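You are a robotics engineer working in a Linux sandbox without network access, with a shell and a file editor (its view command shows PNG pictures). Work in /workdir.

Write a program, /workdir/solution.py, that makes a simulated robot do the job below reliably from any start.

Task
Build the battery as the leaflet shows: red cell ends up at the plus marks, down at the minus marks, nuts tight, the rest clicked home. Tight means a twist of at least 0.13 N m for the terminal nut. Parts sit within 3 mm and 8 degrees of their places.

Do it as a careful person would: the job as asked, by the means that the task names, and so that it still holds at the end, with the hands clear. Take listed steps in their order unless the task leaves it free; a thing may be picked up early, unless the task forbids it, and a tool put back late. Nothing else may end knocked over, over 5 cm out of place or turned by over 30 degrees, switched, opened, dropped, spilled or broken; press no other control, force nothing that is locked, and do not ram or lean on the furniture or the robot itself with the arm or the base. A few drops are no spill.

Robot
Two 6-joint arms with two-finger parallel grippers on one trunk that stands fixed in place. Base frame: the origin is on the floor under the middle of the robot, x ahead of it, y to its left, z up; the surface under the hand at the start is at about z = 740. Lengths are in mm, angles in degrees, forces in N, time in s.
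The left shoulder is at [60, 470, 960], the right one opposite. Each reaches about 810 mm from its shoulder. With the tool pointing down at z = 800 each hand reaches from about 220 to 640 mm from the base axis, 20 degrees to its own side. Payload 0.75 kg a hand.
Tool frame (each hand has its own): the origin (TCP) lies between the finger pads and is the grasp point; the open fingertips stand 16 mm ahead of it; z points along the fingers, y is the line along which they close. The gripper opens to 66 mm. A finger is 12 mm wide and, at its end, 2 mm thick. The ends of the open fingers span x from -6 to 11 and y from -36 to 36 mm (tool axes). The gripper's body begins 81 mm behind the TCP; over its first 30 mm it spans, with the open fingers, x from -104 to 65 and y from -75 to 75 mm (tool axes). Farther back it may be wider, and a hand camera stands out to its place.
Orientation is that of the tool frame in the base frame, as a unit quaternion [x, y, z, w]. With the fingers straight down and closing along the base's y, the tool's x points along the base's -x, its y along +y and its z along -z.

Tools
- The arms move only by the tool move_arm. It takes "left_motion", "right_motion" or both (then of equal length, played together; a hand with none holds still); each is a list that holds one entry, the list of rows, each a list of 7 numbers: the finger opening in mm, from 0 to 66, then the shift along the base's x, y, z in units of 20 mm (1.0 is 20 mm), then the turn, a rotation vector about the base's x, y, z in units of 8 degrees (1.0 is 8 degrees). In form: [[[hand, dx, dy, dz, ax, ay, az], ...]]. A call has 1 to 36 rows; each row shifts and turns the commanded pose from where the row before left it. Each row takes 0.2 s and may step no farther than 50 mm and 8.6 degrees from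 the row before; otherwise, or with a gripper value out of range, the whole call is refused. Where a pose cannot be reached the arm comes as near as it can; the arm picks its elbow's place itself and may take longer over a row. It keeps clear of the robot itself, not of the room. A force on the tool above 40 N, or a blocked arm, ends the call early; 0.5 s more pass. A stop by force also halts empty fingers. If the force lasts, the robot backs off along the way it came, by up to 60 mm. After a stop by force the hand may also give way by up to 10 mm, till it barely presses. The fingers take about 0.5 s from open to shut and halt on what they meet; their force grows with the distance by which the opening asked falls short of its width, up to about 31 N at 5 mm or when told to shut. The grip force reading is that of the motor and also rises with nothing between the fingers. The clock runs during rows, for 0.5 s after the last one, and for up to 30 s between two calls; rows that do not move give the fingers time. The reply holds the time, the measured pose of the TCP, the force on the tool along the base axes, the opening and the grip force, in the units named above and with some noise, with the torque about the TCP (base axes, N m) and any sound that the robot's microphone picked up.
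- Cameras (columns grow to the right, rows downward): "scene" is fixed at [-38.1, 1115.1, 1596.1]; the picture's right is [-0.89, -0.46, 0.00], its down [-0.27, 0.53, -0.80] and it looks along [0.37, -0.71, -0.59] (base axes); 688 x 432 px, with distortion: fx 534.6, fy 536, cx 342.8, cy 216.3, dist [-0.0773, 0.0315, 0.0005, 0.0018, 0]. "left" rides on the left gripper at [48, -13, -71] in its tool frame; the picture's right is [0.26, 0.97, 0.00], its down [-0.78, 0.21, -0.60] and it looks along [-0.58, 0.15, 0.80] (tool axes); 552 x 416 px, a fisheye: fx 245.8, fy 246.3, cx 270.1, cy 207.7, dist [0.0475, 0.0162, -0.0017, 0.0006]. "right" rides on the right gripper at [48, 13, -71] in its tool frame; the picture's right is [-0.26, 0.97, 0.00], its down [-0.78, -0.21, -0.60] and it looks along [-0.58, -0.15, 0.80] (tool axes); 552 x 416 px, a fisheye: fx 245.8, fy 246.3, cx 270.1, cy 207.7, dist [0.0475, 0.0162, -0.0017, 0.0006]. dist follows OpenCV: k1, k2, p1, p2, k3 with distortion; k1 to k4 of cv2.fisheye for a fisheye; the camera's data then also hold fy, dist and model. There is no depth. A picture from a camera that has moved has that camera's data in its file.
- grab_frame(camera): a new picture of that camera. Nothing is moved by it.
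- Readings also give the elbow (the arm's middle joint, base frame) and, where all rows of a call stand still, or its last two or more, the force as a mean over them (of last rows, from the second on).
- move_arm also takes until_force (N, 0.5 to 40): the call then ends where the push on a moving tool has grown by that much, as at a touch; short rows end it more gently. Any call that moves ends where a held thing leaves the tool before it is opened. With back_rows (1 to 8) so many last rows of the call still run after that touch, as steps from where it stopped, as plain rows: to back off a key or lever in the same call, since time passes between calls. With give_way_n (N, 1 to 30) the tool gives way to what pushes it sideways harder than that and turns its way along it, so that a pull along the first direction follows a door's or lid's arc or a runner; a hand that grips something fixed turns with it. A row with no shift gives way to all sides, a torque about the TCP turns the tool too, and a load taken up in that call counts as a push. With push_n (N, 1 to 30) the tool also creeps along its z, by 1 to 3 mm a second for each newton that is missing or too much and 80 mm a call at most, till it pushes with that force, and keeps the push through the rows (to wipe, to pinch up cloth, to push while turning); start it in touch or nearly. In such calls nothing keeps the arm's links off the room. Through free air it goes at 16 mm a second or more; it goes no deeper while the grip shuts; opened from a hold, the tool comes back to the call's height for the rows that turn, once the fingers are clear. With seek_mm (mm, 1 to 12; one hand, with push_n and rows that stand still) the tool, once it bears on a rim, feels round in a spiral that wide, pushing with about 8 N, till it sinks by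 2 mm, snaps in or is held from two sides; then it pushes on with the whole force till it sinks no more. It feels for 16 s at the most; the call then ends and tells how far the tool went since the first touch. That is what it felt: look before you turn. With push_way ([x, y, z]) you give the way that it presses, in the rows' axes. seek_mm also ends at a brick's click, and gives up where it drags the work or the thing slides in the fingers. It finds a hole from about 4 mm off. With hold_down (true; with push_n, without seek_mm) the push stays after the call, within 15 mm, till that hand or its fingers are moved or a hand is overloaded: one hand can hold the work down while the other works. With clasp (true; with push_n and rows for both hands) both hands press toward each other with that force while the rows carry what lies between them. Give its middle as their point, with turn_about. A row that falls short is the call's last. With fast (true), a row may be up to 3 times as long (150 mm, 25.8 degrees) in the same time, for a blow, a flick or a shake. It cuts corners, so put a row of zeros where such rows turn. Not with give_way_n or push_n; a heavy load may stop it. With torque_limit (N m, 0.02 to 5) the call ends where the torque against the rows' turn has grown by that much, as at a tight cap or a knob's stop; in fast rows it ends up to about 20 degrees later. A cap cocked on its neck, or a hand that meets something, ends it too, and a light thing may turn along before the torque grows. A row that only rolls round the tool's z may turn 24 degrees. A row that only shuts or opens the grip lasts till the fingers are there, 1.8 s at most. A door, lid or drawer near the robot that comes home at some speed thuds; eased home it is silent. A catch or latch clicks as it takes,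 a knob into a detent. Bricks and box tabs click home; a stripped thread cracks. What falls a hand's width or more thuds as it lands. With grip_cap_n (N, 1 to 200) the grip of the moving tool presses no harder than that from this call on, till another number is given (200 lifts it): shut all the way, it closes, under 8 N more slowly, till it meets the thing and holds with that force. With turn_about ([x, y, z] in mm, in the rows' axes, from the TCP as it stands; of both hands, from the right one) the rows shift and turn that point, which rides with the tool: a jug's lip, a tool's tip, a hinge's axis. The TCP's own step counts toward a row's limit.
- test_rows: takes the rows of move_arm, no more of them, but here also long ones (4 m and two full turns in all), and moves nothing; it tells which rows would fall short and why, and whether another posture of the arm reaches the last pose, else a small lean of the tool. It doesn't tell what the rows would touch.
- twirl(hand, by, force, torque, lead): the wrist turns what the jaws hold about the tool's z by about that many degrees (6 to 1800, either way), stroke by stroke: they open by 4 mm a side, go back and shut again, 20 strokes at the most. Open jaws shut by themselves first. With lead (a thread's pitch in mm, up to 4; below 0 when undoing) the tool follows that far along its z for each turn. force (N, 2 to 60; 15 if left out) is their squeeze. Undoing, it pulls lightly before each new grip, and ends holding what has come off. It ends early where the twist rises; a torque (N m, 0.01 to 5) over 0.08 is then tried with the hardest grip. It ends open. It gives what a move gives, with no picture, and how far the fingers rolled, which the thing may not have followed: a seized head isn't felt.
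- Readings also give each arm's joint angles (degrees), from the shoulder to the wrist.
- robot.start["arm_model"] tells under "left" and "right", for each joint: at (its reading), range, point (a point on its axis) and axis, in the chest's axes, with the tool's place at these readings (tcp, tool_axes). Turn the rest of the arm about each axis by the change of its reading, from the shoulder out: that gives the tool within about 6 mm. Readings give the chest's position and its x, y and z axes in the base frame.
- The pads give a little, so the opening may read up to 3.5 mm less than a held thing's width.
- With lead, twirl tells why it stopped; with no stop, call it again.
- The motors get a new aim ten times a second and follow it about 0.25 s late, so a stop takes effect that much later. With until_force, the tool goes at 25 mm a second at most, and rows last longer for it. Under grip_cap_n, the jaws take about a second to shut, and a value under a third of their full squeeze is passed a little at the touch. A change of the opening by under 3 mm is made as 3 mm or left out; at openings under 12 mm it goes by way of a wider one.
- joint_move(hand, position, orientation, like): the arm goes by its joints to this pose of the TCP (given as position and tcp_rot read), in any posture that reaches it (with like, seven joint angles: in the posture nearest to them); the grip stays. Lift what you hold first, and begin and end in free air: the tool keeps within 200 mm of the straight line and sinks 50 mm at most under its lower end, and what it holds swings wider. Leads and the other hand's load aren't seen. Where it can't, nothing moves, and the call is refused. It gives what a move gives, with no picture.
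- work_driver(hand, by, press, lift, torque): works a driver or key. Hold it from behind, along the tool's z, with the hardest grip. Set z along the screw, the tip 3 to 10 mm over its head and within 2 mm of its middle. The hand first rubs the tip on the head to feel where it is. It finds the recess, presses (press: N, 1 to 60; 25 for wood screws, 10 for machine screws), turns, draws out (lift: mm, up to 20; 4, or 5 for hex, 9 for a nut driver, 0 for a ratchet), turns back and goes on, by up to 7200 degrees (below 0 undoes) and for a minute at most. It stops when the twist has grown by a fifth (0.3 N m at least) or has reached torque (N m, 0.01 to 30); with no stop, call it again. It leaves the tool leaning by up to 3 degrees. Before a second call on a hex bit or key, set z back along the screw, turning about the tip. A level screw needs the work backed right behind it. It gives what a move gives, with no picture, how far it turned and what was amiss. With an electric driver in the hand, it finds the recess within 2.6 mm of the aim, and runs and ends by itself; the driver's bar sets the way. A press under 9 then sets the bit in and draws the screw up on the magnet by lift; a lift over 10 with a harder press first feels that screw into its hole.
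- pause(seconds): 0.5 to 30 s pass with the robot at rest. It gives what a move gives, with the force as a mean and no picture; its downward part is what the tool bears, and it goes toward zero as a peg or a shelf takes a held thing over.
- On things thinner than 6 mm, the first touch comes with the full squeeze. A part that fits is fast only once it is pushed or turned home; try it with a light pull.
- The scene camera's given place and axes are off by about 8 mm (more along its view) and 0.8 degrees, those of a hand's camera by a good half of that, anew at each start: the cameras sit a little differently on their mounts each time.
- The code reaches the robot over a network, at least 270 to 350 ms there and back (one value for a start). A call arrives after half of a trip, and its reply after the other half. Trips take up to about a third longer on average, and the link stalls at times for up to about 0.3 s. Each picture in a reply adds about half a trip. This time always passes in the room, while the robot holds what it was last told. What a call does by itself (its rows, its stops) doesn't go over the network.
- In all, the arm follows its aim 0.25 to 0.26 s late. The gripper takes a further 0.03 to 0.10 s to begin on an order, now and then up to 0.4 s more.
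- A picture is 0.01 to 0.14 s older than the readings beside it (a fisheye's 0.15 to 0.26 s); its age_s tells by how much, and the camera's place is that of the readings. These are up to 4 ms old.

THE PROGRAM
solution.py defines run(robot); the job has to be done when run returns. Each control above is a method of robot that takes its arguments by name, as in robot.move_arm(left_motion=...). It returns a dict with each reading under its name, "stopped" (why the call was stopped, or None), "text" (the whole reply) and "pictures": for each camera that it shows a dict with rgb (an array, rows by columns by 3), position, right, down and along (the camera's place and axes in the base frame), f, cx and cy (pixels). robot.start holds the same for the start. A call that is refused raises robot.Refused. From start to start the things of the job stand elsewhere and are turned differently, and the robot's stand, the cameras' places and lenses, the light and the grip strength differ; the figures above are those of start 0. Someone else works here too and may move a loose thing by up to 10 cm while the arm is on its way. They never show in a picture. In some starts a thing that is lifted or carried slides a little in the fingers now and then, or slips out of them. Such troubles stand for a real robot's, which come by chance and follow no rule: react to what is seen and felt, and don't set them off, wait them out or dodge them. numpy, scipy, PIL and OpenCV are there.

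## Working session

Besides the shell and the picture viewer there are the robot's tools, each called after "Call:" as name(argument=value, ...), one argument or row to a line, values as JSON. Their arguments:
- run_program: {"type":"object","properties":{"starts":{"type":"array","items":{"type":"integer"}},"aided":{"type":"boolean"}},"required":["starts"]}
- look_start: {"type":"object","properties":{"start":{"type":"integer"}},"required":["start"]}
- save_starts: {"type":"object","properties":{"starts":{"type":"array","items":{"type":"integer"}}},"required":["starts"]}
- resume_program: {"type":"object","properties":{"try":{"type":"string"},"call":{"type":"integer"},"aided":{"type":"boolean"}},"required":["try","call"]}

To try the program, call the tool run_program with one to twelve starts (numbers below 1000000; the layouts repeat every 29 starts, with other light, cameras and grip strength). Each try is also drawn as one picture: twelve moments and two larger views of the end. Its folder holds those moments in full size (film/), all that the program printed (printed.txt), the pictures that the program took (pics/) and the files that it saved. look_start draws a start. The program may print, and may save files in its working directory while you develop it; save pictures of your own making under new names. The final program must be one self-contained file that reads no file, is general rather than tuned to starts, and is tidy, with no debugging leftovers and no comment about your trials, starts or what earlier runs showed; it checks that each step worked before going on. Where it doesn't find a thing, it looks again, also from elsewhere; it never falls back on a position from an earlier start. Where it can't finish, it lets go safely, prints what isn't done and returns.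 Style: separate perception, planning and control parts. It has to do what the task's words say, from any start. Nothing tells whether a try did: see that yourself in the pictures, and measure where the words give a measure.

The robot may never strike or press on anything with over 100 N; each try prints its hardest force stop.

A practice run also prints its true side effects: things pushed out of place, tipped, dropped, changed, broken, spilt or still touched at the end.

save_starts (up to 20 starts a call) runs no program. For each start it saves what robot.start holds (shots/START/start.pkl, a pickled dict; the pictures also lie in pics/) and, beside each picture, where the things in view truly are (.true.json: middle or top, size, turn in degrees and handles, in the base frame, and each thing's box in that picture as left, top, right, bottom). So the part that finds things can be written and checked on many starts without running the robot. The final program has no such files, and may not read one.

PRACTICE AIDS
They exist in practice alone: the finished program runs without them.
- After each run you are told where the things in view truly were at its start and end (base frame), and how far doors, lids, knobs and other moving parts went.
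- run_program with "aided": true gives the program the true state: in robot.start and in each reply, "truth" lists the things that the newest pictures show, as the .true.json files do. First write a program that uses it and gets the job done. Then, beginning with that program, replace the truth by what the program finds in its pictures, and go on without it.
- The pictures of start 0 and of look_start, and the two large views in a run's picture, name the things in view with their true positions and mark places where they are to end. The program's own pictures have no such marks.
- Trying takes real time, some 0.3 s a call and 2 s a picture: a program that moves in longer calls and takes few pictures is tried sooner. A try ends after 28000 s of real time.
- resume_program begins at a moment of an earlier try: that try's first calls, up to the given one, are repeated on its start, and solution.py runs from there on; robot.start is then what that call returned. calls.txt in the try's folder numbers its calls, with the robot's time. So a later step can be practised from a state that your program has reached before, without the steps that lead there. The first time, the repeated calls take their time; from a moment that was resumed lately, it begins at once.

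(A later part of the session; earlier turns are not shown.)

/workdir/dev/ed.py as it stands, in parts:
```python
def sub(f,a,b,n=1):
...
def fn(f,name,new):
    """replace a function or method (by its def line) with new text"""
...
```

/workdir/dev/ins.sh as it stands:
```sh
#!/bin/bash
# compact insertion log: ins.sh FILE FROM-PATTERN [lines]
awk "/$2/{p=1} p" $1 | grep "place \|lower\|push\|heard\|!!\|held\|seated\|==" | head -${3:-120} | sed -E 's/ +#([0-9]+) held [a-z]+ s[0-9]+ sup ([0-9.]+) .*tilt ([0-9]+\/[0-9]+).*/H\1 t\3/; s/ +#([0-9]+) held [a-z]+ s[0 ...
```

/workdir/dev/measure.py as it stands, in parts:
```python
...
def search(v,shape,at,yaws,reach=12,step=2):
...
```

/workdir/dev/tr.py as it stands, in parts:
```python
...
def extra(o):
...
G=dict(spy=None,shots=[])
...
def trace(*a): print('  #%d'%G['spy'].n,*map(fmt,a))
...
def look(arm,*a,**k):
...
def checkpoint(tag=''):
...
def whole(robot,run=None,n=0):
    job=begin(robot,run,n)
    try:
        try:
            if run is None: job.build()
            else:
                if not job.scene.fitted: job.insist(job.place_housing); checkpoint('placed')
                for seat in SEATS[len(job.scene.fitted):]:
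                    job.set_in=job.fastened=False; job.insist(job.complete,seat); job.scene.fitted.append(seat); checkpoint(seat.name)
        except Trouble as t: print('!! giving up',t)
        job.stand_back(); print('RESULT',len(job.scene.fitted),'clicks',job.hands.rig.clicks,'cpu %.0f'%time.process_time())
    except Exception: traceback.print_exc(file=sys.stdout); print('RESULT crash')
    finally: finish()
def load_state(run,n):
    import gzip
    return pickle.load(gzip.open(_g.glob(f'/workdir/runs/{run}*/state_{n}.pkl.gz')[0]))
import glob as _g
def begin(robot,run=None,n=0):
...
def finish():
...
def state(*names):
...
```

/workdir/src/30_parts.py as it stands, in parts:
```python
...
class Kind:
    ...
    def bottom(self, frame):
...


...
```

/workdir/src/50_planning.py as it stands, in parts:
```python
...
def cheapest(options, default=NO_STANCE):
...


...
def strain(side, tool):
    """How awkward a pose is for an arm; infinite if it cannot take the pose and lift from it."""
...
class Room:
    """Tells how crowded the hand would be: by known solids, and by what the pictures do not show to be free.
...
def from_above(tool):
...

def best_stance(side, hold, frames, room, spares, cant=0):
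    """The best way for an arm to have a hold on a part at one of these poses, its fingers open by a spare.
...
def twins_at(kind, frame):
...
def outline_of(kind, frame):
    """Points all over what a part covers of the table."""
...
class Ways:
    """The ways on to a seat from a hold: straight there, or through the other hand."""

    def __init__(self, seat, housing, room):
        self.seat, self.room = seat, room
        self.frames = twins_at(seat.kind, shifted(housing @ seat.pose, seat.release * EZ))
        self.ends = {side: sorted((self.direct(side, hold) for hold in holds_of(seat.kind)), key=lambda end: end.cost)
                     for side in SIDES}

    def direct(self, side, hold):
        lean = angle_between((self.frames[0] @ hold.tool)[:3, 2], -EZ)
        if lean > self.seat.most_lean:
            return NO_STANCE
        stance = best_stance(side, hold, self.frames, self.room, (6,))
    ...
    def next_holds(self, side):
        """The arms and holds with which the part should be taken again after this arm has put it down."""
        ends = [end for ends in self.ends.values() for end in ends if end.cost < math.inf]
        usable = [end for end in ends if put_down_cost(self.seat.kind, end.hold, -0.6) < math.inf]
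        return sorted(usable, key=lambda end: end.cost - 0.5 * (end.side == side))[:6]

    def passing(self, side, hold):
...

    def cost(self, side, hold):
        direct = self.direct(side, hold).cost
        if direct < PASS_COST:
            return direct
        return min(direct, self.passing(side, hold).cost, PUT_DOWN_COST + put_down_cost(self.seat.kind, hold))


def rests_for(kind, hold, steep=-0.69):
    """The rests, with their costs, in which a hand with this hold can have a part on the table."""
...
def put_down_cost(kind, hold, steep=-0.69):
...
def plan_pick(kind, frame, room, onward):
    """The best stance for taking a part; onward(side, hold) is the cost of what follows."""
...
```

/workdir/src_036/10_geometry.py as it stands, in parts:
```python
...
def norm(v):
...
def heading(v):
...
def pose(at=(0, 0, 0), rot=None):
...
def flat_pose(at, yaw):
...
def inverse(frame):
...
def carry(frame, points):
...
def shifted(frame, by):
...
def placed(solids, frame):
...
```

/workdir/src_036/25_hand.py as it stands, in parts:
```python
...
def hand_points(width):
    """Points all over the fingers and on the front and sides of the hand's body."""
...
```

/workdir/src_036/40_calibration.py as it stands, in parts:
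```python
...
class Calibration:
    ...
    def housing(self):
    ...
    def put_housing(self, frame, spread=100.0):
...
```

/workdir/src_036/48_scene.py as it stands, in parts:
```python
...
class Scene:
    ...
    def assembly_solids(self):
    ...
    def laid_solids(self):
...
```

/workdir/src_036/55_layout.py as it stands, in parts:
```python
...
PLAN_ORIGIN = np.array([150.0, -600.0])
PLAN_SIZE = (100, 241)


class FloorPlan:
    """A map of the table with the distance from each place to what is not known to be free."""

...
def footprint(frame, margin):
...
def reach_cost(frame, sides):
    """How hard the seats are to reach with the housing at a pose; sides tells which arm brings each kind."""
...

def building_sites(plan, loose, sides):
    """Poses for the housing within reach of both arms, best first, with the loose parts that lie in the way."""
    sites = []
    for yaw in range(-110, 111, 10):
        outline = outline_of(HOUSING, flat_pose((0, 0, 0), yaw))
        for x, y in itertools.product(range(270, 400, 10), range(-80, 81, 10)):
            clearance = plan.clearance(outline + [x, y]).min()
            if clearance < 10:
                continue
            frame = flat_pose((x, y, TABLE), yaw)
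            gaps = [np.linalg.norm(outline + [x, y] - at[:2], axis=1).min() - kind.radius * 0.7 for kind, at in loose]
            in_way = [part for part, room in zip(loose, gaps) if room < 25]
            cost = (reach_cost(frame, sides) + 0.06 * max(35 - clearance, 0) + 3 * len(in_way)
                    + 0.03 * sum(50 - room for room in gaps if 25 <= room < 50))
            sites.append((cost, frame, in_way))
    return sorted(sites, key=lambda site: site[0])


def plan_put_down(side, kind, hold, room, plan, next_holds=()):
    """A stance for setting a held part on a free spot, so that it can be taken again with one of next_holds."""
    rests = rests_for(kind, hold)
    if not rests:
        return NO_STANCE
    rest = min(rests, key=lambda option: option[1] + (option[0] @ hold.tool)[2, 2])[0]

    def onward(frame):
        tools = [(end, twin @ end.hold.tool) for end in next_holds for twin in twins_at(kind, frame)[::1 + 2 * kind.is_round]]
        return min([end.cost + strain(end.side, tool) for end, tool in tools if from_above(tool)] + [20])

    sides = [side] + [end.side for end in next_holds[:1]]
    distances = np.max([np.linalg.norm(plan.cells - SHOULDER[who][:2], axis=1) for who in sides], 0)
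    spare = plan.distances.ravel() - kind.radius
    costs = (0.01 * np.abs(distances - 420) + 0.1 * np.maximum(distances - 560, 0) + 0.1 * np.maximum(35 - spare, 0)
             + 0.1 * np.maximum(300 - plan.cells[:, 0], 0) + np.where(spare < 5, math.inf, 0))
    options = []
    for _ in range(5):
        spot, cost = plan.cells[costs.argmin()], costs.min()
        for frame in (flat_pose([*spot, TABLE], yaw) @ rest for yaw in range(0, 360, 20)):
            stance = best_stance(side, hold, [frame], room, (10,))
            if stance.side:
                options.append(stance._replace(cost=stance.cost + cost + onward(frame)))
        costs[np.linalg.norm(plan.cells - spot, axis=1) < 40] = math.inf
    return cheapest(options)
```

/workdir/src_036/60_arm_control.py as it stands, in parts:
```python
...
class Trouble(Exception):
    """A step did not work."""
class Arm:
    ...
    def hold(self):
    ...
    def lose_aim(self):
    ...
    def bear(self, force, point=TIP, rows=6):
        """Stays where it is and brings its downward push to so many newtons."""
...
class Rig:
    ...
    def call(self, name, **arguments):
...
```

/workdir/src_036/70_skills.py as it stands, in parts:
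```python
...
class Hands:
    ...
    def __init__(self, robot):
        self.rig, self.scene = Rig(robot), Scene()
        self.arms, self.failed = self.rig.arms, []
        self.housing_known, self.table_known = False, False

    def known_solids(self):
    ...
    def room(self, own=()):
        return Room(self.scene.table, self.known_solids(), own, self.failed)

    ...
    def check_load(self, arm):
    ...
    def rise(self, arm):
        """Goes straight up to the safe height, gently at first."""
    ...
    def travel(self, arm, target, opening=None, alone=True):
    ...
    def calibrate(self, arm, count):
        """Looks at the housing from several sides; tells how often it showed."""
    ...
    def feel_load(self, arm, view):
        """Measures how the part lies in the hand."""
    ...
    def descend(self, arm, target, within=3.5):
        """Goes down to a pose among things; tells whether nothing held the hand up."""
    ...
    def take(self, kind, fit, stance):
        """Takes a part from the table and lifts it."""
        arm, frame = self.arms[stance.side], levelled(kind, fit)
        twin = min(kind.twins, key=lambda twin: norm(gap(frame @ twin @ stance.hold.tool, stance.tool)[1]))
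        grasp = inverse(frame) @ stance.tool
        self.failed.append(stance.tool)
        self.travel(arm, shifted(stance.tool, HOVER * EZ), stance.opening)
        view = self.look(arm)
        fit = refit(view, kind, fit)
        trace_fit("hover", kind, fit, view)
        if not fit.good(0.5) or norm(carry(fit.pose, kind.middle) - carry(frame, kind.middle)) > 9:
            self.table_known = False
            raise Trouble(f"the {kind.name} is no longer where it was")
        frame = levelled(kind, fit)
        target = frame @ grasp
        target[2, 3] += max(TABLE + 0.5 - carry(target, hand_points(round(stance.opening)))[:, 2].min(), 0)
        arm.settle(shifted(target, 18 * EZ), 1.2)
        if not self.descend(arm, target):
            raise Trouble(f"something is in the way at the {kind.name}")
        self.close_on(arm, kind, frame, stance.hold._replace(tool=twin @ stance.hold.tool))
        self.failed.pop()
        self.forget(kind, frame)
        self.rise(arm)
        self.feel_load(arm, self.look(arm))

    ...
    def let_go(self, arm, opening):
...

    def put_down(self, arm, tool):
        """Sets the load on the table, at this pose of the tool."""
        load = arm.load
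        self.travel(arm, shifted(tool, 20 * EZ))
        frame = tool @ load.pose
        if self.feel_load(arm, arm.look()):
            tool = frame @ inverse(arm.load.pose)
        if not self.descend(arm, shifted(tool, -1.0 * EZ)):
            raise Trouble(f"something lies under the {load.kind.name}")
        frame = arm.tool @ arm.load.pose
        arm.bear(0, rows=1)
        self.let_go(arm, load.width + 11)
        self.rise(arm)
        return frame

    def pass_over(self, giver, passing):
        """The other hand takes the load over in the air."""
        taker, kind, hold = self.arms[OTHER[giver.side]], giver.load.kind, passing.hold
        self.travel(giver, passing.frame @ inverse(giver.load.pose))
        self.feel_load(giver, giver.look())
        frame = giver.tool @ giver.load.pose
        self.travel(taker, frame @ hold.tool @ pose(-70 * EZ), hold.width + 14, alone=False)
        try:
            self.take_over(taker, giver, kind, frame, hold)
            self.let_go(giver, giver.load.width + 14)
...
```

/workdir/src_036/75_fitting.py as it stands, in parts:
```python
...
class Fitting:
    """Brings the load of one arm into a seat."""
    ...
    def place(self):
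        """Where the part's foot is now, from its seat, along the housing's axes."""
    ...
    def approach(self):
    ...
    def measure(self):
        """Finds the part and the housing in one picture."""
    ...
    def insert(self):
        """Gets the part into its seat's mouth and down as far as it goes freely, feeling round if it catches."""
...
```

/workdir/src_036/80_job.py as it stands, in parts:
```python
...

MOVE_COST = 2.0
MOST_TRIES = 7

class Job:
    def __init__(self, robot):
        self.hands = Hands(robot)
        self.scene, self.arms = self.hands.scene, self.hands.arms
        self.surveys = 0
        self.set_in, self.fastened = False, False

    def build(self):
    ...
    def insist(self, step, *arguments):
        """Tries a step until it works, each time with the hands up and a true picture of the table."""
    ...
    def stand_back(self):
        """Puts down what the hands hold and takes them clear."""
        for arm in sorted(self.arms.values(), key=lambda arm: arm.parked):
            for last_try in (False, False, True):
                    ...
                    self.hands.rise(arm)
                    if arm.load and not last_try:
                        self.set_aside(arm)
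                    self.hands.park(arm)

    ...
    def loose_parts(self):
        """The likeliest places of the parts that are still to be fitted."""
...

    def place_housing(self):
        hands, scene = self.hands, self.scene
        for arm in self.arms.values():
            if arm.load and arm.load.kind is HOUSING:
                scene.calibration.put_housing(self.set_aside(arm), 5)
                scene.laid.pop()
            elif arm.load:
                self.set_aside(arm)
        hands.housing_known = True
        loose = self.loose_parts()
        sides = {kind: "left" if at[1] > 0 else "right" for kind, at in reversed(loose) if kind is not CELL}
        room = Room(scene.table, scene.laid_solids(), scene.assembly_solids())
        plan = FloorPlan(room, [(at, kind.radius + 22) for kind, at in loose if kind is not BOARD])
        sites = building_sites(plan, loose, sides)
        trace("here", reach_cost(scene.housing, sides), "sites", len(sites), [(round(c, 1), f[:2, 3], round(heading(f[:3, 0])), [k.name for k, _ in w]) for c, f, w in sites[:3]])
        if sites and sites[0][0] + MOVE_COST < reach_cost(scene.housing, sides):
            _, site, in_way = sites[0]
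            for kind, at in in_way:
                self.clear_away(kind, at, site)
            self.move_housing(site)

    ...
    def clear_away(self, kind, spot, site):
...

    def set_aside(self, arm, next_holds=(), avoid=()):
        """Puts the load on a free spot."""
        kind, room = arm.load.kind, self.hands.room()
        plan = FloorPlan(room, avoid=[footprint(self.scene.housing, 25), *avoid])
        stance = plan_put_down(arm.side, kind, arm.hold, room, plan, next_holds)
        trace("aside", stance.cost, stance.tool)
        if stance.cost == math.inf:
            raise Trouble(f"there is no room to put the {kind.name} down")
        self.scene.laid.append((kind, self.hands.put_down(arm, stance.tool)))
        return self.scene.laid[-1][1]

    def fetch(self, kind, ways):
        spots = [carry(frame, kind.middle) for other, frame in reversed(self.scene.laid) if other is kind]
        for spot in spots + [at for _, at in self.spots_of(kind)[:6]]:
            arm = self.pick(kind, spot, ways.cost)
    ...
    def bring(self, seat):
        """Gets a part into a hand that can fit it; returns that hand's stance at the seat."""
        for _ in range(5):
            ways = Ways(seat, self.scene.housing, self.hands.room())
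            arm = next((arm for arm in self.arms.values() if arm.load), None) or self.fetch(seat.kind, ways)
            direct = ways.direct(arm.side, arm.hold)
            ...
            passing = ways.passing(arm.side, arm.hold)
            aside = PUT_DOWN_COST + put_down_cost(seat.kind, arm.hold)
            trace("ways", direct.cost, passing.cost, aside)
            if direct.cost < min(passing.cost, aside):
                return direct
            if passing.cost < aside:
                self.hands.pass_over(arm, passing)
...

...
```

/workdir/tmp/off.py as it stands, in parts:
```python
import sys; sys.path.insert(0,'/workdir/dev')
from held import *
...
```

```bash
cd /workdir/dev; cat > /tmp/e2.py <<'E'
import sys; sys.path.insert(0,'/workdir/dev')
from ed import *
sub('55_','''PLAN_SIZE = (100, 241)
''','''PLAN_SIZE = (100, 241)
MOVE_COST = 2.0

Site = collections.namedtuple("Site", "cost frame in_way")
''')
fn('55_','building_sites','''
def building_sites(plan, loose, sides):
    """For each heading the best pose of the housing, with the loose parts that lie in the way; the best first."""
    best = []
    for yaw in range(-180, 180, 10):
        outline, sites = outline_of(HOUSING, flat_pose((0, 0, 0), yaw)), []
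        for x, y in itertools.product(range(270, 400, 10), range(-80, 81, 10)):
            clearance = plan.clearance(outline + [x, y]).min()
            if clearance < 10:
                continue
            frame = flat_pose((x, y, TABLE), yaw)
            gaps = [np.linalg.norm(outline + [x, y] - at[:2], axis=1).min() - kind.radius * 0.7 for kind, at in loose]
            in_way = [part for part, room in zip(loose, gaps) if room < 25]
            cost = (reach_cost(frame, sides) + 0.06 * max(35 - clearance, 0) + 3 * len(in_way)
                    + 0.03 * sum(50 - room for room in gaps if 25 <= room < 50))
            sites.append(Site(cost, frame, in_way))
        best += [cheapest(sites)] if sites else []
    return sorted(best, key=lambda site: site.cost)


def best_site(side, hold, sites, room):
    """The site that is best reached with this hold on the housing; from a poor one it is moved again."""
    options = []
    for site in sites:
        loss = min(site.cost - sites[0].cost, 3 * MOVE_COST + 3 * len(site.in_way))
        options.append(site._replace(cost=loss + best_stance(side, hold, [site.frame], room, (11,)).cost))
    return cheapest(options)
''')
fn('55_','plan_put_down','''
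def resting(kind, hold):
    """How a part with this hold on it comes to lie on the table, or else how it first touches from an upright hand."""
    rests = rests_for(kind, hold)
    if rests:
        return min(rests, key=lambda option: option[1] + (option[0] @ hold.tool)[2, 2])[0]
    frame = pose(rot=DOWN) @ inverse(hold.tool)
    return shifted(frame, -np.array([*carry(frame, kind.middle)[:2], min(kind.bottom(frame), -TIP[2] - 2)]))


def plan_put_down(side, kind, hold, room, plan, used, next_holds=()):
    """A stance for setting a held part on a free spot, not one of the used, where one of next_holds can take it."""
    def next_pick(frame, exact):
        if not next_holds:
            return 0
        frames = twins_at(kind, frame)[::1 + 2 * kind.is_round]
        if exact:
            own = Room(room.table, room.solids, placed(kind.solids, frame))
            return min([end.cost + best_stance(end.side, end.hold, frames, own, (14,)).cost for end in next_holds] + [40])
        tools = [(end, twin @ end.hold.tool) for end in next_holds for twin in frames]
        return min([end.cost + strain(end.side, tool) for end, tool in tools if from_above(tool)] + [40])

    sides = [side] + [end.side for end in next_holds[:1]]
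    distances = np.max([np.linalg.norm(plan.cells - SHOULDER[who][:2], axis=1) for who in sides], 0)
    spare = plan.distances.ravel() - kind.radius
    costs = (0.01 * np.abs(distances - 420) + 0.03 * np.maximum(distances - 560, 0) + 0.1 * np.maximum(35 - spare, 0)
             + 0.1 * np.maximum(300 - plan.cells[:, 0], 0) + np.where(spare < 5, math.inf, 0))
    for spot in used:
        costs += 8 * (np.linalg.norm(plan.cells - spot[:2], axis=1) < 40)
    rest, chances, best = resting(kind, hold), [], NO_STANCE
    while len(chances) < 24 * 18 and costs.min() < math.inf:
        spot = plan.cells[costs.argmin()]
        for frame in (flat_pose([*spot, TABLE], yaw) @ rest for yaw in range(0, 360, 20)):
            chances.append((costs.min() + strain(side, frame @ hold.tool) + next_pick(frame, False), costs.min(), frame))
        costs[np.linalg.norm(plan.cells - spot, axis=1) < 45] = math.inf
    for least, cost, frame in sorted(chances, key=lambda chance: chance[0])[:120]:
        if least < best.cost:
            stance = best_stance(side, hold, [frame], room, (10,))
            best = cheapest([best, stance._replace(cost=stance.cost + cost + next_pick(frame, True))])
    return best
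''')
sub('80_','''MOVE_COST = 2.0
''','')
fn('80_','place_housing','''
    def place_housing(self):
        hands, scene = self.hands, self.scene
        for arm in self.arms.values():
            if arm.load:
                self.set_aside(arm)
        for _ in range(6):
            loose = self.loose_parts()
            sides = {kind: "left" if at[1] > 0 else "right" for kind, at in reversed(loose) if kind is not CELL}
            room = Room(scene.table, scene.laid_solids(), scene.assembly_solids(), hands.failed)
            plan = FloorPlan(room, [(at, kind.radius + 22) for kind, at in loose if kind is not BOARD])
            sites = building_sites(plan, loose, sides)
            trace("here", reach_cost(scene.housing, sides), "sites", len(sites), [(round(c), f[:2, 3], round(heading(f[:3, 0])), [k.name for k, _ in w]) for c, f, w in sites[:2]])
            if not sites or reach_cost(scene.housing, sides) < sites[0].cost + MOVE_COST:
                return
            self.move_housing(sites, room)
''')
fn('80_','move_housing','''
    def move_housing(self, sites, room):
        """Takes the housing to one of the sites, or first clears that site."""
        hands, scene = self.hands, self.scene
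        stance = plan_pick(HOUSING, scene.housing, room, lambda side, hold: best_site(side, hold, sites, room).cost)
        if stance.cost == math.inf:
            hands.table_known = False
            raise Trouble("the housing cannot be taken where it is")
        site = best_site(stance.side, stance.hold, sites, room)
        trace("stance", stance.cost, stance.side, stance.hold.width, stance.tool[:3, 2], "to", site.cost, site.frame[:2, 3], heading(site.frame[:3, 0]))
        for kind, at in site.in_way:
            self.clear_away(kind, at, site.frame)
        if not site.in_way:
            arm, hands.housing_known = self.arms[stance.side], False
            hands.take(HOUSING, Fit(scene.housing, VIEW_SPREAD), stance)
            hands.put_down(arm, site.frame @ inverse(arm.load.pose))
            self.calibrate(2)
''')
fn('80_','set_aside','''
    def set_aside(self, arm, next_holds=(), avoid=()):
        """Puts the load on a free spot."""
        hands, kind = self.hands, arm.load.kind
        room = hands.room()
        plan = FloorPlan(room, avoid=[footprint(self.scene.housing, 25)] * hands.housing_known + list(avoid))
        stance = plan_put_down(arm.side, kind, arm.hold, room, plan, self.used_spots, next_holds)
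        trace("aside", stance.cost, stance.tool)
        if stance.cost == math.inf:
            hands.table_known = False
            raise Trouble(f"there is no room to put the {kind.name} down")
        self.used_spots.append(carry(stance.tool @ arm.load.pose, kind.middle))
        hands.put_down(arm, stance.tool)
''')
sub('80_','''        self.surveys = 0
''','''        self.surveys, self.used_spots = 0, []
''')
sub('80_','''            self.set_in, self.fastened = False, False
            self.insist(self.complete, seat)''','''            self.set_in, self.fastened, self.used_spots = False, False, []
            self.insist(self.complete, seat)''')
sub('80_','''            ways = Ways(seat, self.scene.housing, self.hands.room())
''','''            ways = Ways(seat, self.scene.housing, self.hands.room(), len(self.used_spots))
''')
sub('80_','''            aside = PUT_DOWN_COST + put_down_cost(seat.kind, arm.hold)
''','''            aside = ways.aside(arm.hold)
''')
sub('80_','''            if direct.cost < min(passing.cost, aside):
                return direct
''','''            if direct.cost < min(passing.cost, aside):
                return direct
''')
sub('50_','''    """The ways on to a seat from a hold: straight there, or through the other hand."""

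    def __init__(self, seat, housing, room):
        self.seat, self.room = seat, room
''','''    """The ways on to a seat from a hold: straight there, through the other hand, or by way of the table.

    The last is the dearer, the more often the part has been put down already.
    """

    def __init__(self, seat, housing, room, put_downs=0):
        self.seat, self.room, self.put_downs = seat, room, put_downs
''')
sub('50_','''    def cost(self, side, hold):
''','''    def aside(self, hold):
        return PUT_DOWN_COST * (1 + self.put_downs) + put_down_cost(self.seat.kind, hold)

    def cost(self, side, hold):
''')
sub('50_','''self.passing(side, hold).cost, PUT_DOWN_COST + put_down_cost(self.seat.kind, hold))''','''self.passing(side, hold).cost, self.aside(hold))''')
fn('70_','put_down','''
    def put_down(self, arm, tool):
        """Sets the load on the table, at this pose of the tool."""
        self.travel(arm, shifted(tool, 20 * EZ))
        kind, frame = arm.load.kind, tool @ arm.load.pose
        if self.feel_load(arm, arm.look()) and norm(gap(tool @ arm.load.pose, frame)[1]) < 20:
            tool = frame @ inverse(arm.load.pose)
        tool = shifted(tool, (TABLE - kind.bottom(tool @ arm.load.pose)) * EZ)
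        if self.descend(arm, shifted(tool, -EZ), 1.5):
            self.descend(arm, shifted(tool, -4 * EZ))
        trace("down", gap(tool, arm.tool)[0], arm.force)
        if arm.tool[2, 3] > tool[2, 3] + 9 and not self.bumped:
            self.bumped, self.table_known = True, False
            raise Trouble(f"something lies under the {kind.name}")
        frame, self.bumped = arm.tool @ arm.load.pose, False
        arm.bear(0, rows=1)
        self.let_go(arm, arm.load.width + 11)
        if kind is HOUSING:
            self.scene.calibration.put_housing(frame, 5)
            self.housing_known = True
        else:
            self.scene.laid.append((kind, frame))
        self.rise(arm)
''')
sub('70_','''        self.housing_known, self.table_known = False, False
''','''        self.housing_known, self.table_known, self.bumped = False, False, False
''')
sub('70_','''        target[2, 3] += max(TABLE + 0.5 - carry(target, hand_points(round(stance.opening)))[:, 2].min(), 0)
''','''        floor = np.clip(kind.bottom(frame), TABLE - 3, TABLE + 5)
        target[2, 3] += max(floor + 0.5 - carry(target, hand_points(round(stance.opening)))[:, 2].min(), 0)
''')
sub('/workdir/dev/tr.py','job.set_in=job.fastened=False;','job.set_in=job.fastened=False; job.used_spots=[];')
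sub('/workdir/dev/tr.py','''    return pickle.load(gzip.open(_g.glob(f'/workdir/runs/{run}*/state_{n}.pkl.gz')[0]))''','''    job=pickle.load(gzip.open(_g.glob(f'/workdir/runs/{run}*/state_{n}.pkl.gz')[0]))
    job.__dict__.setdefault('used_spots',[]); job.hands.__dict__.setdefault('bumped',False); return job''')
E
python3 /tmp/e2.py; cat > t_house.py <<'E'
from tr import *
import sys,re,glob
for s in sys.argv[1:]:
    n=min(int(re.search(r'state_(\d+)',f)[1]) for f in glob.glob(f'/workdir/runs/{s}/state_*'))
    job=load_state(s+'/',n) if 0 else None
    import gzip; job=pickle.load(gzip.open(f'/workdir/runs/{s}/state_{n}.pkl.gz')); scene=job.scene; t=time.time()
    loose=job.loose_parts(); sides={kind: "left" if at[1] > 0 else "right" for kind, at in reversed(loose) if kind is not CELL}
    room=Room(scene.table, scene.laid_solids(), scene.assembly_solids(), [])
    plan=FloorPlan(room, [(at, kind.radius + 22) for kind, at in loose if kind is not BOARD])
    sites=building_sites(plan, loose, sides); t1=time.time()
    st=plan_pick(HOUSING, scene.housing, room, lambda side, hold: best_site(side, hold, sites, room).cost)
    if st.side is None: print(s,'none'); continue
    site=best_site(st.side,st.hold,sites,room)
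    print(s,scene.housing[:2,3],round(heading(scene.housing[:3,0])),'| %.1f'%st.cost,st.side,st.hold.width,st.hold.tool[:3,3],st.tool[:3,2],'| to %.1f'%site.cost,site.frame[:2,3],round(heading(site.frame[:3,0])),len(site.in_way),'best',round(heading(sites[0].frame[:3,0])),'%.0f %.0f s'%(t1-t,time.time()-t1))
E
python3 t_house.py 036_start{0,1,2,3,4,5,6,7,8,9,10,11}
```

```text
036_start0 [364.91 226.16] 0 | 0.7 left 55 [-3.7 -0.  36. ] [ 0.  0. -1.] | to 0.1 [280.  30.] 80 0 best 80 3 1 s
036_start1 [606.72 104.91] 166 | 7.0 left 55 [ 3.88 -0.   38.12] [ 0.49 -0.12 -0.87] | to 4.6 [290.  10.] 70 0 best -70 3 1 s
036_start2 [585.02 -94.52] -171 | 3.9 right 55 [ 3.88 -0.   38.12] [ 0.49  0.08 -0.87] | to 1.8 [280. -40.] -80 0 best -80 3 1 s
036_start3 [500.62 -39.43] -170 | 3.1 right 55 [ 3.88 -0.   38.12] [ 0.49  0.09 -0.87] | to 1.6 [320. -10.] -40 1 best -40 2 1 s
036_start4 [594.18  81.14] -70 | 8.5 left 55 [-8.13 -0.   35.52] [ 0.2  -0.29 -0.94] | to 3.7 [300. -40.] -90 1 best -60 3 0 s
036_start5 [347.71   3.6 ] -8 | 3.2 right 55 [-3.7 -0.  36. ] [ 0.  0. -1.] | to 2.0 [300. -40.] -90 0 best -60 2 2 s
036_start6 [582.48  39.56] 28 | 13.6 right 55 [-26.46   0.    37.46] [ 0.57  0.3  -0.77] | to 8.8 [290.  20.] 120 0 best -70 3 0 s
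036_start7 [567.89  69.86] -154 | 9.1 right 55 [28.7  -0.   36.13] [ 0.69  0.34 -0.64] | to 4.0 [310. -20.] -60 1 best -80 2 1 s
036_start8 [470.1    5.44] -171 | 4.6 right 55 [10.29  0.   34.42] [ 0.49  0.08 -0.87] | to 2.5 [300. -30.] -70 1 best -40 3 2 s
036_start9 [613.87  55.53] 66 | 29.1 left 9 [-7.16 -1.08 68.12] [ 0.46 -0.25 -0.85] | to 5.6 [270. -50.] -80 0 best -80 2 1 s
036_start10 [487.56 157.37] -101 | 1.3 left 55 [-3.7 -0.  36. ] [ 0.  0. -1.] | to 0.9 [320. -10.] -40 2 best -40 2 1 s
036_start11 [560.83   6.08] 87 | 11.2 right 55 [-23.88   0.    38.12] [ 0.2   0.48 -0.85] | to 4.9 [310. -30.] -50 2 best -80 2 1 s
```

```bash
cd /workdir/dev; cat > /tmp/e3.py <<'E'
import sys; sys.path.insert(0,'/workdir/dev')
from ed import *
sub('70_','''        return Room(self.scene.table, self.known_solids(), own, self.failed)''',
'''        own = [*own, footprint(self.scene.housing, 0)] if self.housing_known else own
        return Room(self.scene.table, self.known_solids(), own, self.failed)''')
sub('80_','''Room(scene.table, scene.laid_solids(), scene.assembly_solids(), hands.failed)''','''Room(scene.table, scene.laid_solids(), [footprint(scene.housing, 0)], hands.failed)''')
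sub('/workdir/dev/t_house.py','scene.assembly_solids()','[footprint(scene.housing,0)]')
E
python3 /tmp/e3.py; python3 t_house.py 036_start{4,6,7,9,11}; for s in 1 3 4 5 10; do echo "--- $s"; bash ins.sh ../runs/036_start$s/log.txt "checkpoint.*fuse" 70 1700; done
```

```text
036_start4 [594.18  81.14] -70 | 8.5 left 55 [-8.13 -0.   35.52] [ 0.2  -0.29 -0.94] | to 3.7 [300. -40.] -90 1 best -60 3 1 s
036_start6 [582.48  39.56] 28 | 10.8 left 9 [-8.42  1.68 67.24] [ 0.56 -0.36 -0.74] | to 5.1 [290. -30.] -70 0 best -70 3 1 s
036_start7 [567.89  69.86] -154 | 9.1 right 55 [28.7  -0.   36.13] [ 0.69  0.34 -0.64] | to 4.0 [310. -20.] -60 1 best -80 2 1 s
036_start9 [613.87  55.53] 66 | 13.0 left 9 [-9.38  7.19 62.29] [ 0.66 -0.11 -0.74] | to 6.2 [270. -50.] -80 0 best -80 2 0 s
036_start11 [560.83   6.08] 87 | 11.2 right 55 [-23.88   0.    38.12] [ 0.2   0.48 -0.85] | to 4.9 [310. -30.] -50 2 best -80 2 1 s
--- 1
== checkpoint 928 fuse t=1975 real 2139 H939 t1/1 H941 t0/1 H943 t1/2  [-0.3 -0.7 31.3] L[0.6 -2.5 21.5]1.9 L[0.4 -2.7 15.8]7.1 L[0.1 -0.9 15.1]12.1 L[0.4 0.6 14.0]12.5 L[0.6 0.7 13.8]14.3 push 9 [0.6 0.7 13.8] [1.5 1.5 13.8] push 15 [0.3 1.9 12.7] [2.9 2.9 16.7] push 20 [0.5 3.3 11.2] [3.3 3.1 18.2] push 25 [0.6 4.7 8.9] [5.4 6.3 19.5] push 30 [1.1 7.4 4.1] [8.5 9.8 18.4] seated board s244 sup 0.30 21 [321.2 -82.3 791.5] err [-1.8 -2.3 -1.5] tilt 2/41 yaw -2.7 [-0.0 0.2 3.7 -0.9 -0.2 -0.4] seated board s245 sup 0.25 18 [321.2 -81.1 788.8] err [-1.8 -1.1 -4.2] tilt 2/41 yaw -1.8 [0.0 -0.1 1.7 0.6 0.2 0.1] seated board s246 sup 0.22 16 [322.1 -83.3 789.5] err [-0.9 -3.3 -3.5] tilt 2/41 yaw -1.5 [0.0 -0.2 1.3 1.4 0.0 0.0] !!Trouble the board is not in its seat | complete:219 !!Trouble no board was found | complete:215 fit:227 bring:196 fetch:190 !!Trouble no board was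 found | complete:215 fit:227 bring:196 fetch:190 !!Trouble no board was found | complete:215 fit:227 bring:196 fetch:190 !!Trouble no board was found | complete:215 fit:227 bring:196 fetch:190 !!Trouble no board was found | complete:215 fit:227 bring:196 fetch:190 !!Trouble no board was found | complete:215 fit:227 bring:196 fetch:190 !! giving up a step failed again and again 

--- 3
== checkpoint 1000 fuse t=2021 real 2224 H1013 t1/1 H1015 t1/1 H1017 t2/2  [-2.2 -3.0 28.1] H1021 t2/2  [0.1 -1.7 19.8] H1025 t2/3  [0.2 -0.3 20.7] L[-0.1 1.0 14.5]6.3 L[0.0 1.2 14.2]15.2 L[0.0 1.3 14.1]11.2 L[0.0 1.1 13.8]16.0 push 9 [0.1 0.8 13.6] [-2.6 -4.7 13.7] push 15 [0.5 -3.5 0.8] [2.0 1.9 5.5] push 20 [0.4 -3.8 -0.2] [3.7 4.3 10.2] push 25 [0.8 -3.9 -1.5] [0.7 0.1 16.6] push 30 [0.8 -3.9 -1.8] [1.8 2.1 20.6] seated board s247 sup 0.99 69 [361.6 -55.8 786.7] err [-0.4 -5.8 -1.3] tilt 1/0 yaw -1.1 [0.1 0.1 -0.2 -1.2 0.6 0.6] move_arm 2098.6 ['heard: snap'] == checkpoint 1050 board t=2104 real 2314 !!Trouble no cap was found | complete:215 fit:227 bring:196 fetch:190 !!Trouble no cap was found | complete:215 fit:227 bring:196 fetch:190 !!Trouble no cap was found | complete:215 fit:227 bring:196 fetch:190 !!Trouble no cap was found | complete:215 fit:227 bring:196 fetch:190 !!Trouble no cap was found | complete:215 fit:227 bring:196 fetch:190 !!Trouble no cap was found | complete:215 fit:227 bring:196 fetch:190 !!Trouble no cap was found | complete:215 fit:227 bring:196 fetch:190 !! giving up a step failed again and again 

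--- 4
== checkpoint 934 fuse t=2059 real 2140 H945 t0/1 H948 t0/1 H950 t2/3  [-0.8 -1.2 30.6] H954 t1/2  [1.4 -2.0 20.6] H958 t1/2  [-0.1 -0.5 21.9] L[-0.2 0.6 15.7]1.8 L[0.3 1.1 15.0]9.0 L[0.4 1.2 14.8]4.5 L[0.7 1.3 14.8]11.4 H963 t1/1  [-0.0 0.6 14.6] H965 t1/1  [1.7 -0.2 21.9] H967 t1/2  [0.8 0.6 22.5] H969 t1/2  [0.1 0.4 24.5] L[0.1 -1.9 16.2]1.8 L[-0.1 -0.2 15.3]9.4 L[-0.2 0.2 15.1]8.1 L[-0.4 1.0 14.5]11.4 H974 t1/2  [-0.2 -0.1 14.6] H976 t1/1  [1.2 -3.4 19.7] H980 t1/1  [1.2 1.9 22.7] H982 t1/0  [1.3 -1.2 22.4] L[1.4 0.1 16.1]2.2 L[0.8 0.7 10.6]2.6 L[1.0 0.8 4.2]2.4 L[0.9 0.6 -0.7]1.9 push 9 [1.0 0.4 -1.6] [0.3 2.0 10.4] push 15 [1.1 0.4 -1.7] [0.1 1.3 17.0] move_arm 2149.1 ['heard: snap'] push 20 [1.1 0.5 -2.9] [1.1 2.8 18.8] seated board s249 sup 0.97 70 [331.9 -70.5 785.9] err [4.9 1.5 -1.1] tilt 1/0 yaw -0.6 [0.1 0.1 -2.1 -1.6 0.4 -0.1] seated board s250 sup 0.90 66 [332.3 -70.4 785.6] err [5.3 1.6 -1.4] tilt 1/0 yaw -0.1 [0.2 0.1 -1.7 0.1 0.9 -0.2] == checkpoint 996 board t=2160 real 2254 H1010 H1012 H1014  [-0.8 0.9 20.1] H1018  [-1.5 0.1 15.4] H1021  [0.5 -0.7 15.7] L[1.1 0.2 6.4]2.3 L[0.8 0.6 0.5]4.7 move_arm 2216.7 ['heard: snap'] push 9 [0.8 0.9 -0.6] [2.2 1.8 10.4] seated cap s259 sup 1.00 32 [342.1 -88.4 792.2]  [-0.0 -0.2 -0.3 0.7 -0.2 -0.3] == checkpoint 1031 cap t=2222 real 2307 

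--- 5
== checkpoint 952 fuse t=1882 real 2020 H964 t1/1 H966 t0/1 H968 t2/2  [-2.0 1.4 29.2] H972 t1/1  [0.3 -0.8 19.2] H974 t1/0  [0.0 0.5 23.2] L[-0.4 1.2 15.8]1.2 L[-0.4 1.7 15.7]11.2 L[-0.5 1.9 15.6]12.4 H978 t0/0  [-0.7 1.3 16.0] H980 t0/1  [0.2 1.7 23.9] H983 t0/0  [-0.4 -0.9 22.3] H987 t0/1  [-0.1 1.3 23.3] L[-0.4 0.9 16.4]4.4 L[-0.5 1.5 16.4]12.0 L[-0.4 1.4 16.3]9.0 L[-0.4 1.5 16.3]13.7 H993 t0/0  [-0.8 1.2 16.3] H995 t0/1  [-1.6 1.8 23.2] H997 t1/1  [1.5 -0.4 22.5] L[2.3 -0.3 16.3]2.8 L[1.9 0.3 16.2]12.9 L[1.6 0.4 16.2]11.1 L[1.5 0.5 16.2]10.8 H1002 t1/1  [1.5 0.1 16.5] H1004 t1/1  [-0.1 1.0 25.2] H1008 t2/1  [0.0 -2.3 18.8] H1012 t2/2  [0.3 -1.8 19.6] L[-1.3 0.4 16.8]6.3 L[-2.0 1.4 16.5]14.1 H1018 t2/1  [-2.2 1.1 16.7] H1020 t2/2  [0.1 -0.8 21.1] H1024 t2/2  [0.4 0.1 20.4] H1026 t1/1  [0.6 1.6 21.0] L[-1.1 2.6 16.5]0.3 L[-1.3 3.2 16.5]8.9 H1029 t2/2  [-1.6 2.8 16.8] H1031 t3/2  [-0.2 0.5 26.1] H1034 t2/2  [0.3 -1.4 22.6] L[-0.9 -0.4 18.2]0.9 L[-1.2 -0.4 15.9]6.9 L[-1.2 -0.4 15.8]8.4 L[-1.0 -0.4 15.8]10.7 H1039 t2/2  [-1.2 -0.5 15.5] H1041 t2/2  [-1.5 1.0 26.8] H1045 t2/2  [-0.2 0.1 21.7] 

--- 10
== checkpoint 1097 fuse t=2315 real 2365 H1108 t1/1 H1110 t1/1 H1112 t2/2  [-0.2 0.7 28.5] H1116 t2/2  [-0.2 1.7 25.2] H1118 t2/2  [0.3 -0.0 21.5] L[-0.4 4.2 19.1]1.5 H1120 t3/3  [-0.3 3.3 18.9] H1122 t2/2  [-0.7 3.3 26.7] H1125 t1/2  [0.4 0.2 22.1] L[0.8 -0.2 13.2]1.8 L[-0.1 -0.2 5.3]1.4 L[0.8 -0.1 -0.7]6.4 push 9 [0.8 0.2 -0.8] [-0.4 -0.5 11.6] move_arm 2369.2 ['heard: snap'] push 15 [0.3 0.0 -1.9] [0.6 1.7 16.3] seated board s292 sup 0.97 60 [360.4 -45.5 785.4] err [0.4 -3.5 -1.6] tilt 1/0 yaw -0.9 [0.1 0.1 -2.7 -1.2 0.7 0.2] seated board s293 sup 0.86 63 [360.1 -45.3 786.6] err [0.1 -3.3 -0.4] tilt 2/0 yaw -1.1 [-0.1 -0.1 -2.2 0.9 -0.7 -0.4] seated board s294 sup 0.85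 61 [359.4 -46.6 787.1] err [-0.6 -4.6 0.1] tilt 1/0 yaw -0.2 [-0.2 0.0 -1.3 -1.1 -0.1 0.2] == checkpoint 1138 board t=2386 real 2433 H1151 H1153 H1155  [-0.9 -0.5 22.7] H1157  [-0.3 0.1 16.0] L[-0.3 -1.0 7.5]2.0 L[-0.7 -0.2 0.6]2.4 move_arm 2433.1 ['heard: snap'] push 9 [-0.6 0.1 -2.0] [1.0 1.6 10.2] seated cap s302 sup 1.00 57 [375.0 -60.1 793.4]  [-0.0 -0.0 0.4 0.2 -0.4 -0.1] == checkpoint 1164 cap t=2439 real 2487 
```

```bash
cd /workdir; cat > dev/x_board.py <<'E'
from tr import *
def go(robot):
    job=begin(robot)
    try:
        job.insist(job.get_ready); job.insist(job.place_housing); checkpoint('placed'); state('housing')
        seat=SEATS[15]; hands=job.hands
        stance=job.bring(seat); checkpoint('brought')
        trace('hold',stance.hold.width,stance.tool[:3,2])
        for k in range(6):
            f=Fitting(hands,seat,stance); arm=f.arm
            f.approach(); f.aim(f.top,2.0); f.aim(seat.travel+2,0.8); f.measure()
            p0=f.place(); t0=G['spy'].t
            push=(8,4)[k%2]
            r=hands.rig.call('move_arm',**{arm.side+'_motion':[[[0,0,0,0,0,0,0]]*2]},push_n=push,seek_mm=4,push_way=[0,0,-1])
            arm.lose_aim(); p1=f.place()
            print('TEXT',extra(r),r['stopped'])
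            try: f.measure()
            except Trouble as t: print('!!',t)
            trace('TRIAL',push,p0,'->',p1,f.place(),arm.force,'t %.0f'%(G['spy'].t-t0),'clicks',hands.rig.clicks); state('housing','board')
            if hands.rig.clicks: break
            hands.rise(arm); hands.check_load(arm)
        print('RESULT')
    except Exception: traceback.print_exc(file=sys.stdout); print('RESULT crash')
    finally: finish()
E
cat > solution.py <<'E'
import sys; sys.path.insert(0,'/workdir/dev')
import x_board
def run(robot): x_board.go(robot)
E
```

```text
(no output)
```

Call:
run_program(
  starts=[6,9,11,7],
  aided=true,
)

```text
start 6: the program ran to its end; ended at 414 s after 191 calls; force stops 0; side effects: cp board is still touched; picture: runs/037_start6/film.png
truly, at the start (base frame, mm): battery housing middle [580.0, 41.0, 786.0], turned 28.0 degrees; battery cell middle [377.0, 341.0, 775.0], turned -14.0 degrees; battery cell middle [294.0, 258.0, 775.0], turned -83.0 degrees; battery cell middle [382.0, 131.0, 775.0], turned 11.0 degrees; battery cell middle [444.0, 200.0, 779.0], turned -90.0 degrees; battery cell middle [507.0, 443.0, 775.0], turned -136.0 degrees; battery cell middle [496.0, 300.0, 779.0], turned -90.0 degrees; battery cell middle [496.0, 250.0, 779.0], turned -90.0 degrees; battery cell middle [496.0, 200.0, 779.0], turned -90.0 degrees; cell spacer middle [598.0, 235.0, 757.0], turned -170.0 degrees; copper contact disc middle [520.0, -167.0, 754.0], turned -164.0 degrees; copper contact disc middle [604.0, -137.0, 746.0], turned -166.0 degrees; terminal nut middle [382.0, -78.0, 747.0], turned 82.0 degrees; terminal nut middle [343.0, -237.0, 747.0], turned -135.0 degrees; battery cover middle [732.0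, -303.0, 755.0], turned 149.0 degrees; balance board middle [487.0, -342.0, 762.0], turned -108.0 degrees
truly, at the end (base frame, mm): battery housing middle [288.0, -26.0, 786.0], turned -69.0 degrees; battery cell middle [377.0, 341.0, 775.0], turned -14.0 degrees; battery cell middle [294.0, 258.0, 775.0], turned -83.0 degrees; battery cell middle [382.0, 131.0, 775.0], turned 11.0 degrees; battery cell middle [444.0, 200.0, 779.0], turned -90.0 degrees; battery cell middle [507.0, 443.0, 775.0], turned -136.0 degrees; battery cell middle [496.0, 300.0, 779.0], turned -90.0 degrees; battery cell middle [496.0, 250.0, 779.0], turned -90.0 degrees; battery cell middle [496.0, 200.0, 779.0], turned -90.0 degrees; cell spacer middle [598.0, 235.0, 757.0], turned -170.0 degrees; copper contact disc middle [520.0, -167.0, 754.0], turned -164.0 degrees; terminal nut middle [382.0, -78.0, 747.0], turned 82.0 degrees; terminal nut middle [343.0, -237.0, 747.0], turned -135.0 degrees; battery cover middle [732.0, -303.0, 755.0], turned 149.0 degrees; balance board middle [316.0, -76.0, 882.0], turned -69.0 degrees; blade fuse middle [515.0, -67.0, 744.0], turned -109.0 degrees

start 9: the program ran to its end; ended at 493 s after 212 calls; force stops 0; side effects: cp board is still touched; picture: runs/037_start9/film.png
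truly, at the start (base frame, mm): battery housing middle [612.0, 57.0, 786.0], turned 66.0 degrees; battery cell middle [356.0, 300.0, 775.0], turned -104.0 degrees; battery cell middle [283.0, 140.0, 775.0], turned 79.0 degrees; battery cell middle [378.0, 211.0, 775.0], turned 37.0 degrees; battery cell middle [365.0, 158.0, 775.0], turned 127.0 degrees; battery cell middle [461.0, 416.0, 775.0], turned 152.0 degrees; battery cell middle [496.0, 300.0, 779.0], turned -90.0 degrees; battery cell middle [496.0, 250.0, 779.0], turned -90.0 degrees; battery cell middle [437.0, 147.0, 775.0], turned -74.0 degrees; cell spacer middle [602.0, 353.0, 758.0], turned -107.0 degrees; copper contact disc middle [367.0, 28.0, 746.0], turned 176.0 degrees; copper contact disc middle [456.0, -4.0, 746.0], turned 35.0 degrees; terminal nut middle [394.0, -57.0, 747.0], turned 12.0 degrees; terminal nut middle [361.0, -112.0, 747.0], turned -28.0 degrees; battery cover middle [648.0, -270.0, 755.0], turned -61.0 degrees; balance board middle [496.0, -338.0, 762.0], turned -96.0 degrees
truly, at the end (base frame, mm): battery housing middle [272.0, -40.0, 786.0], turned -80.0 degrees; battery cell middle [356.0, 300.0, 775.0], turned -104.0 degrees; battery cell middle [283.0, 140.0, 775.0], turned 79.0 degrees; battery cell middle [378.0, 211.0, 775.0], turned 37.0 degrees; battery cell middle [365.0, 158.0, 775.0], turned 127.0 degrees; battery cell middle [461.0, 416.0, 775.0], turned 152.0 degrees; battery cell middle [496.0, 300.0, 779.0], turned -90.0 degrees; battery cell middle [496.0, 250.0, 779.0], turned -90.0 degrees; battery cell middle [437.0, 147.0, 775.0], turned -74.0 degrees; cell spacer middle [602.0, 353.0, 758.0], turned -107.0 degrees; copper contact disc middle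 [367.0, 28.0, 746.0], turned 176.0 degrees; copper contact disc middle [456.0, -4.0, 746.0], turned 35.0 degrees; terminal nut middle [394.0, -57.0, 747.0], turned 12.0 degrees; terminal nut middle [361.0, -112.0, 747.0], turned -28.0 degrees; battery cover middle [648.0, -270.0, 755.0], turned -61.0 degrees; balance board middle [280.0, -93.0, 882.0], turned -81.0 degrees

start 11: the program ran to its end; ended at 608 s after 271 calls; force stops 0; side effects: cp board is still touched; picture: runs/037_start11/film.png
truly, at the start (base frame, mm): battery housing middle [562.0, 14.0, 786.0], turned 88.0 degrees; battery cell middle [326.0, 294.0, 775.0], turned -28.0 degrees; battery cell middle [294.0, 170.0, 775.0], turned 78.0 degrees; battery cell middle [444.0, 250.0, 779.0], turned -90.0 degrees; battery cell middle [325.0, 83.0, 775.0], turned 17.0 degrees; battery cell middle [496.0, 350.0, 779.0], turned -90.0 degrees; battery cell middle [496.0, 300.0, 779.0], turned -90.0 degrees; battery cell middle [496.0, 250.0, 779.0], turned -90.0 degrees; battery cell middle [531.0, 181.0, 775.0], turned -88.0 degrees; cell spacer middle [449.0, 474.0, 746.0], turned -142.0 degrees; copper contact disc middle [350.0, -14.0, 746.0], turned 30.0 degrees; copper contact disc middle [623.0, -359.0, 746.0], turned 62.0 degrees; terminal nut middle [352.0, -191.0, 747.0], turned -163.0 degrees; terminal nut middle [401.0, -218.0, 747.0], turned -3.0 degrees; battery cover middle [592.0, -179.0, 755.0], turned -104.0 degrees; balance board middle [500.0, -307.0, 762.0], turned -90.0 degrees
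truly, at the end (base frame, mm): battery housing middle [298.0, -30.0, 786.0], turned -51.0 degrees; battery cell middle [326.0, 294.0, 775.0], turned -28.0 degrees; battery cell middle [294.0, 170.0, 775.0], turned 78.0 degrees; battery cell middle [444.0, 250.0, 779.0], turned -90.0 degrees; battery cell middle [325.0, 83.0, 775.0], turned 17.0 degrees; battery cell middle [496.0, 350.0, 779.0], turned -90.0 degrees; battery cell middle [496.0, 300.0, 779.0], turned -90.0 degrees; battery cell middle [496.0, 250.0, 779.0], turned -90.0 degrees; battery cell middle [531.0, 181.0, 775.0], turned -88.0 degrees; cell spacer middle [449.0, 474.0, 746.0], turned -142.0 degrees; copper contact disc middle [486.0, -462.0, 746.0], turned -31.0 degrees; copper contact disc middle [623.0, -359.0, 746.0], turned 62.0 degrees; terminal nut middle [352.0, -191.0, 747.0], turned -163.0 degrees; terminal nut middle [401.0, -218.0, 747.0], turned -3.0 degrees; battery cover middle [592.0, -179.0, 755.0], turned -104.0 degrees; balance board middle [353.0, -74.0, 887.0], turned -47.0 degrees

start 7: the program ran to its end; ended at 424 s after 207 calls; force stops 0; side effects: cp board is still touched; picture: runs/037_start7/film.png
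truly, at the start (base frame, mm): battery housing middle [560.0, 75.0, 786.0], turned -153.0 degrees; battery cell middle [330.0, 466.0, 775.0], turned 169.0 degrees; battery cell middle [259.0, 298.0, 775.0], turned -21.0 degrees; battery cell middle [444.0, 350.0, 779.0], turned -90.0 degrees; battery cell middle [446.0, 180.0, 775.0], turned -148.0 degrees; battery cell middle [496.0, 450.0, 779.0], turned -90.0 degrees; battery cell middle [496.0, 400.0, 779.0], turned -90.0 degrees; battery cell middle [496.0, 350.0, 779.0], turned -90.0 degrees; battery cell middle [547.0, 207.0, 775.0], turned -152.0 degrees; cell spacer middle [585.0, 280.0, 759.0], turned -14.0 degrees; copper contact disc middle [567.0, -340.0, 746.0], turned -176.0 degrees; copper contact disc middle [332.0, 116.0, 746.0], turned 176.0 degrees; terminal nut middle [345.0, -81.0, 747.0], turned -58.0 degrees; terminal nut middle [381.0, -209.0, 747.0], turned 174.0 degrees; battery cover middle [593.0, -77.0, 755.0], turned 87.0 degrees; balance board middle [488.0, -218.0, 762.0], turned -90.0 degrees
truly, at the end (base frame, mm): battery housing middle [305.0, -8.0, 786.0], turned -58.0 degrees; battery cell middle [330.0, 466.0, 775.0], turned 169.0 degrees; battery cell middle [259.0, 298.0, 775.0], turned -21.0 degrees; battery cell middle [444.0, 350.0, 779.0], turned -90.0 degrees; battery cell middle [446.0, 180.0, 775.0], turned -148.0 degrees; battery cell middle [496.0, 450.0, 779.0], turned -90.0 degrees; battery cell middle [496.0, 400.0, 779.0], turned -90.0 degrees; battery cell middle [496.0, 350.0, 779.0], turned -90.0 degrees; cell spacer middle [585.0, 280.0, 759.0], turned -14.0 degrees; copper contact disc middle [567.0, -340.0, 746.0], turned -176.0 degrees; copper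 contact disc middle [332.0, 116.0, 746.0], turned 176.0 degrees; terminal nut middle [381.0, -209.0, 747.0], turned 174.0 degrees; battery cover middle [593.0, -77.0, 755.0], turned 87.0 degrees; balance board middle [332.0, -63.0, 807.0], turned -59.0 degrees; blade fuse middle [618.0, -200.0, 744.0], turned 114.0 degrees; socket cap middle [554.0, -260.0, 748.0], turned 38.0 degrees
```

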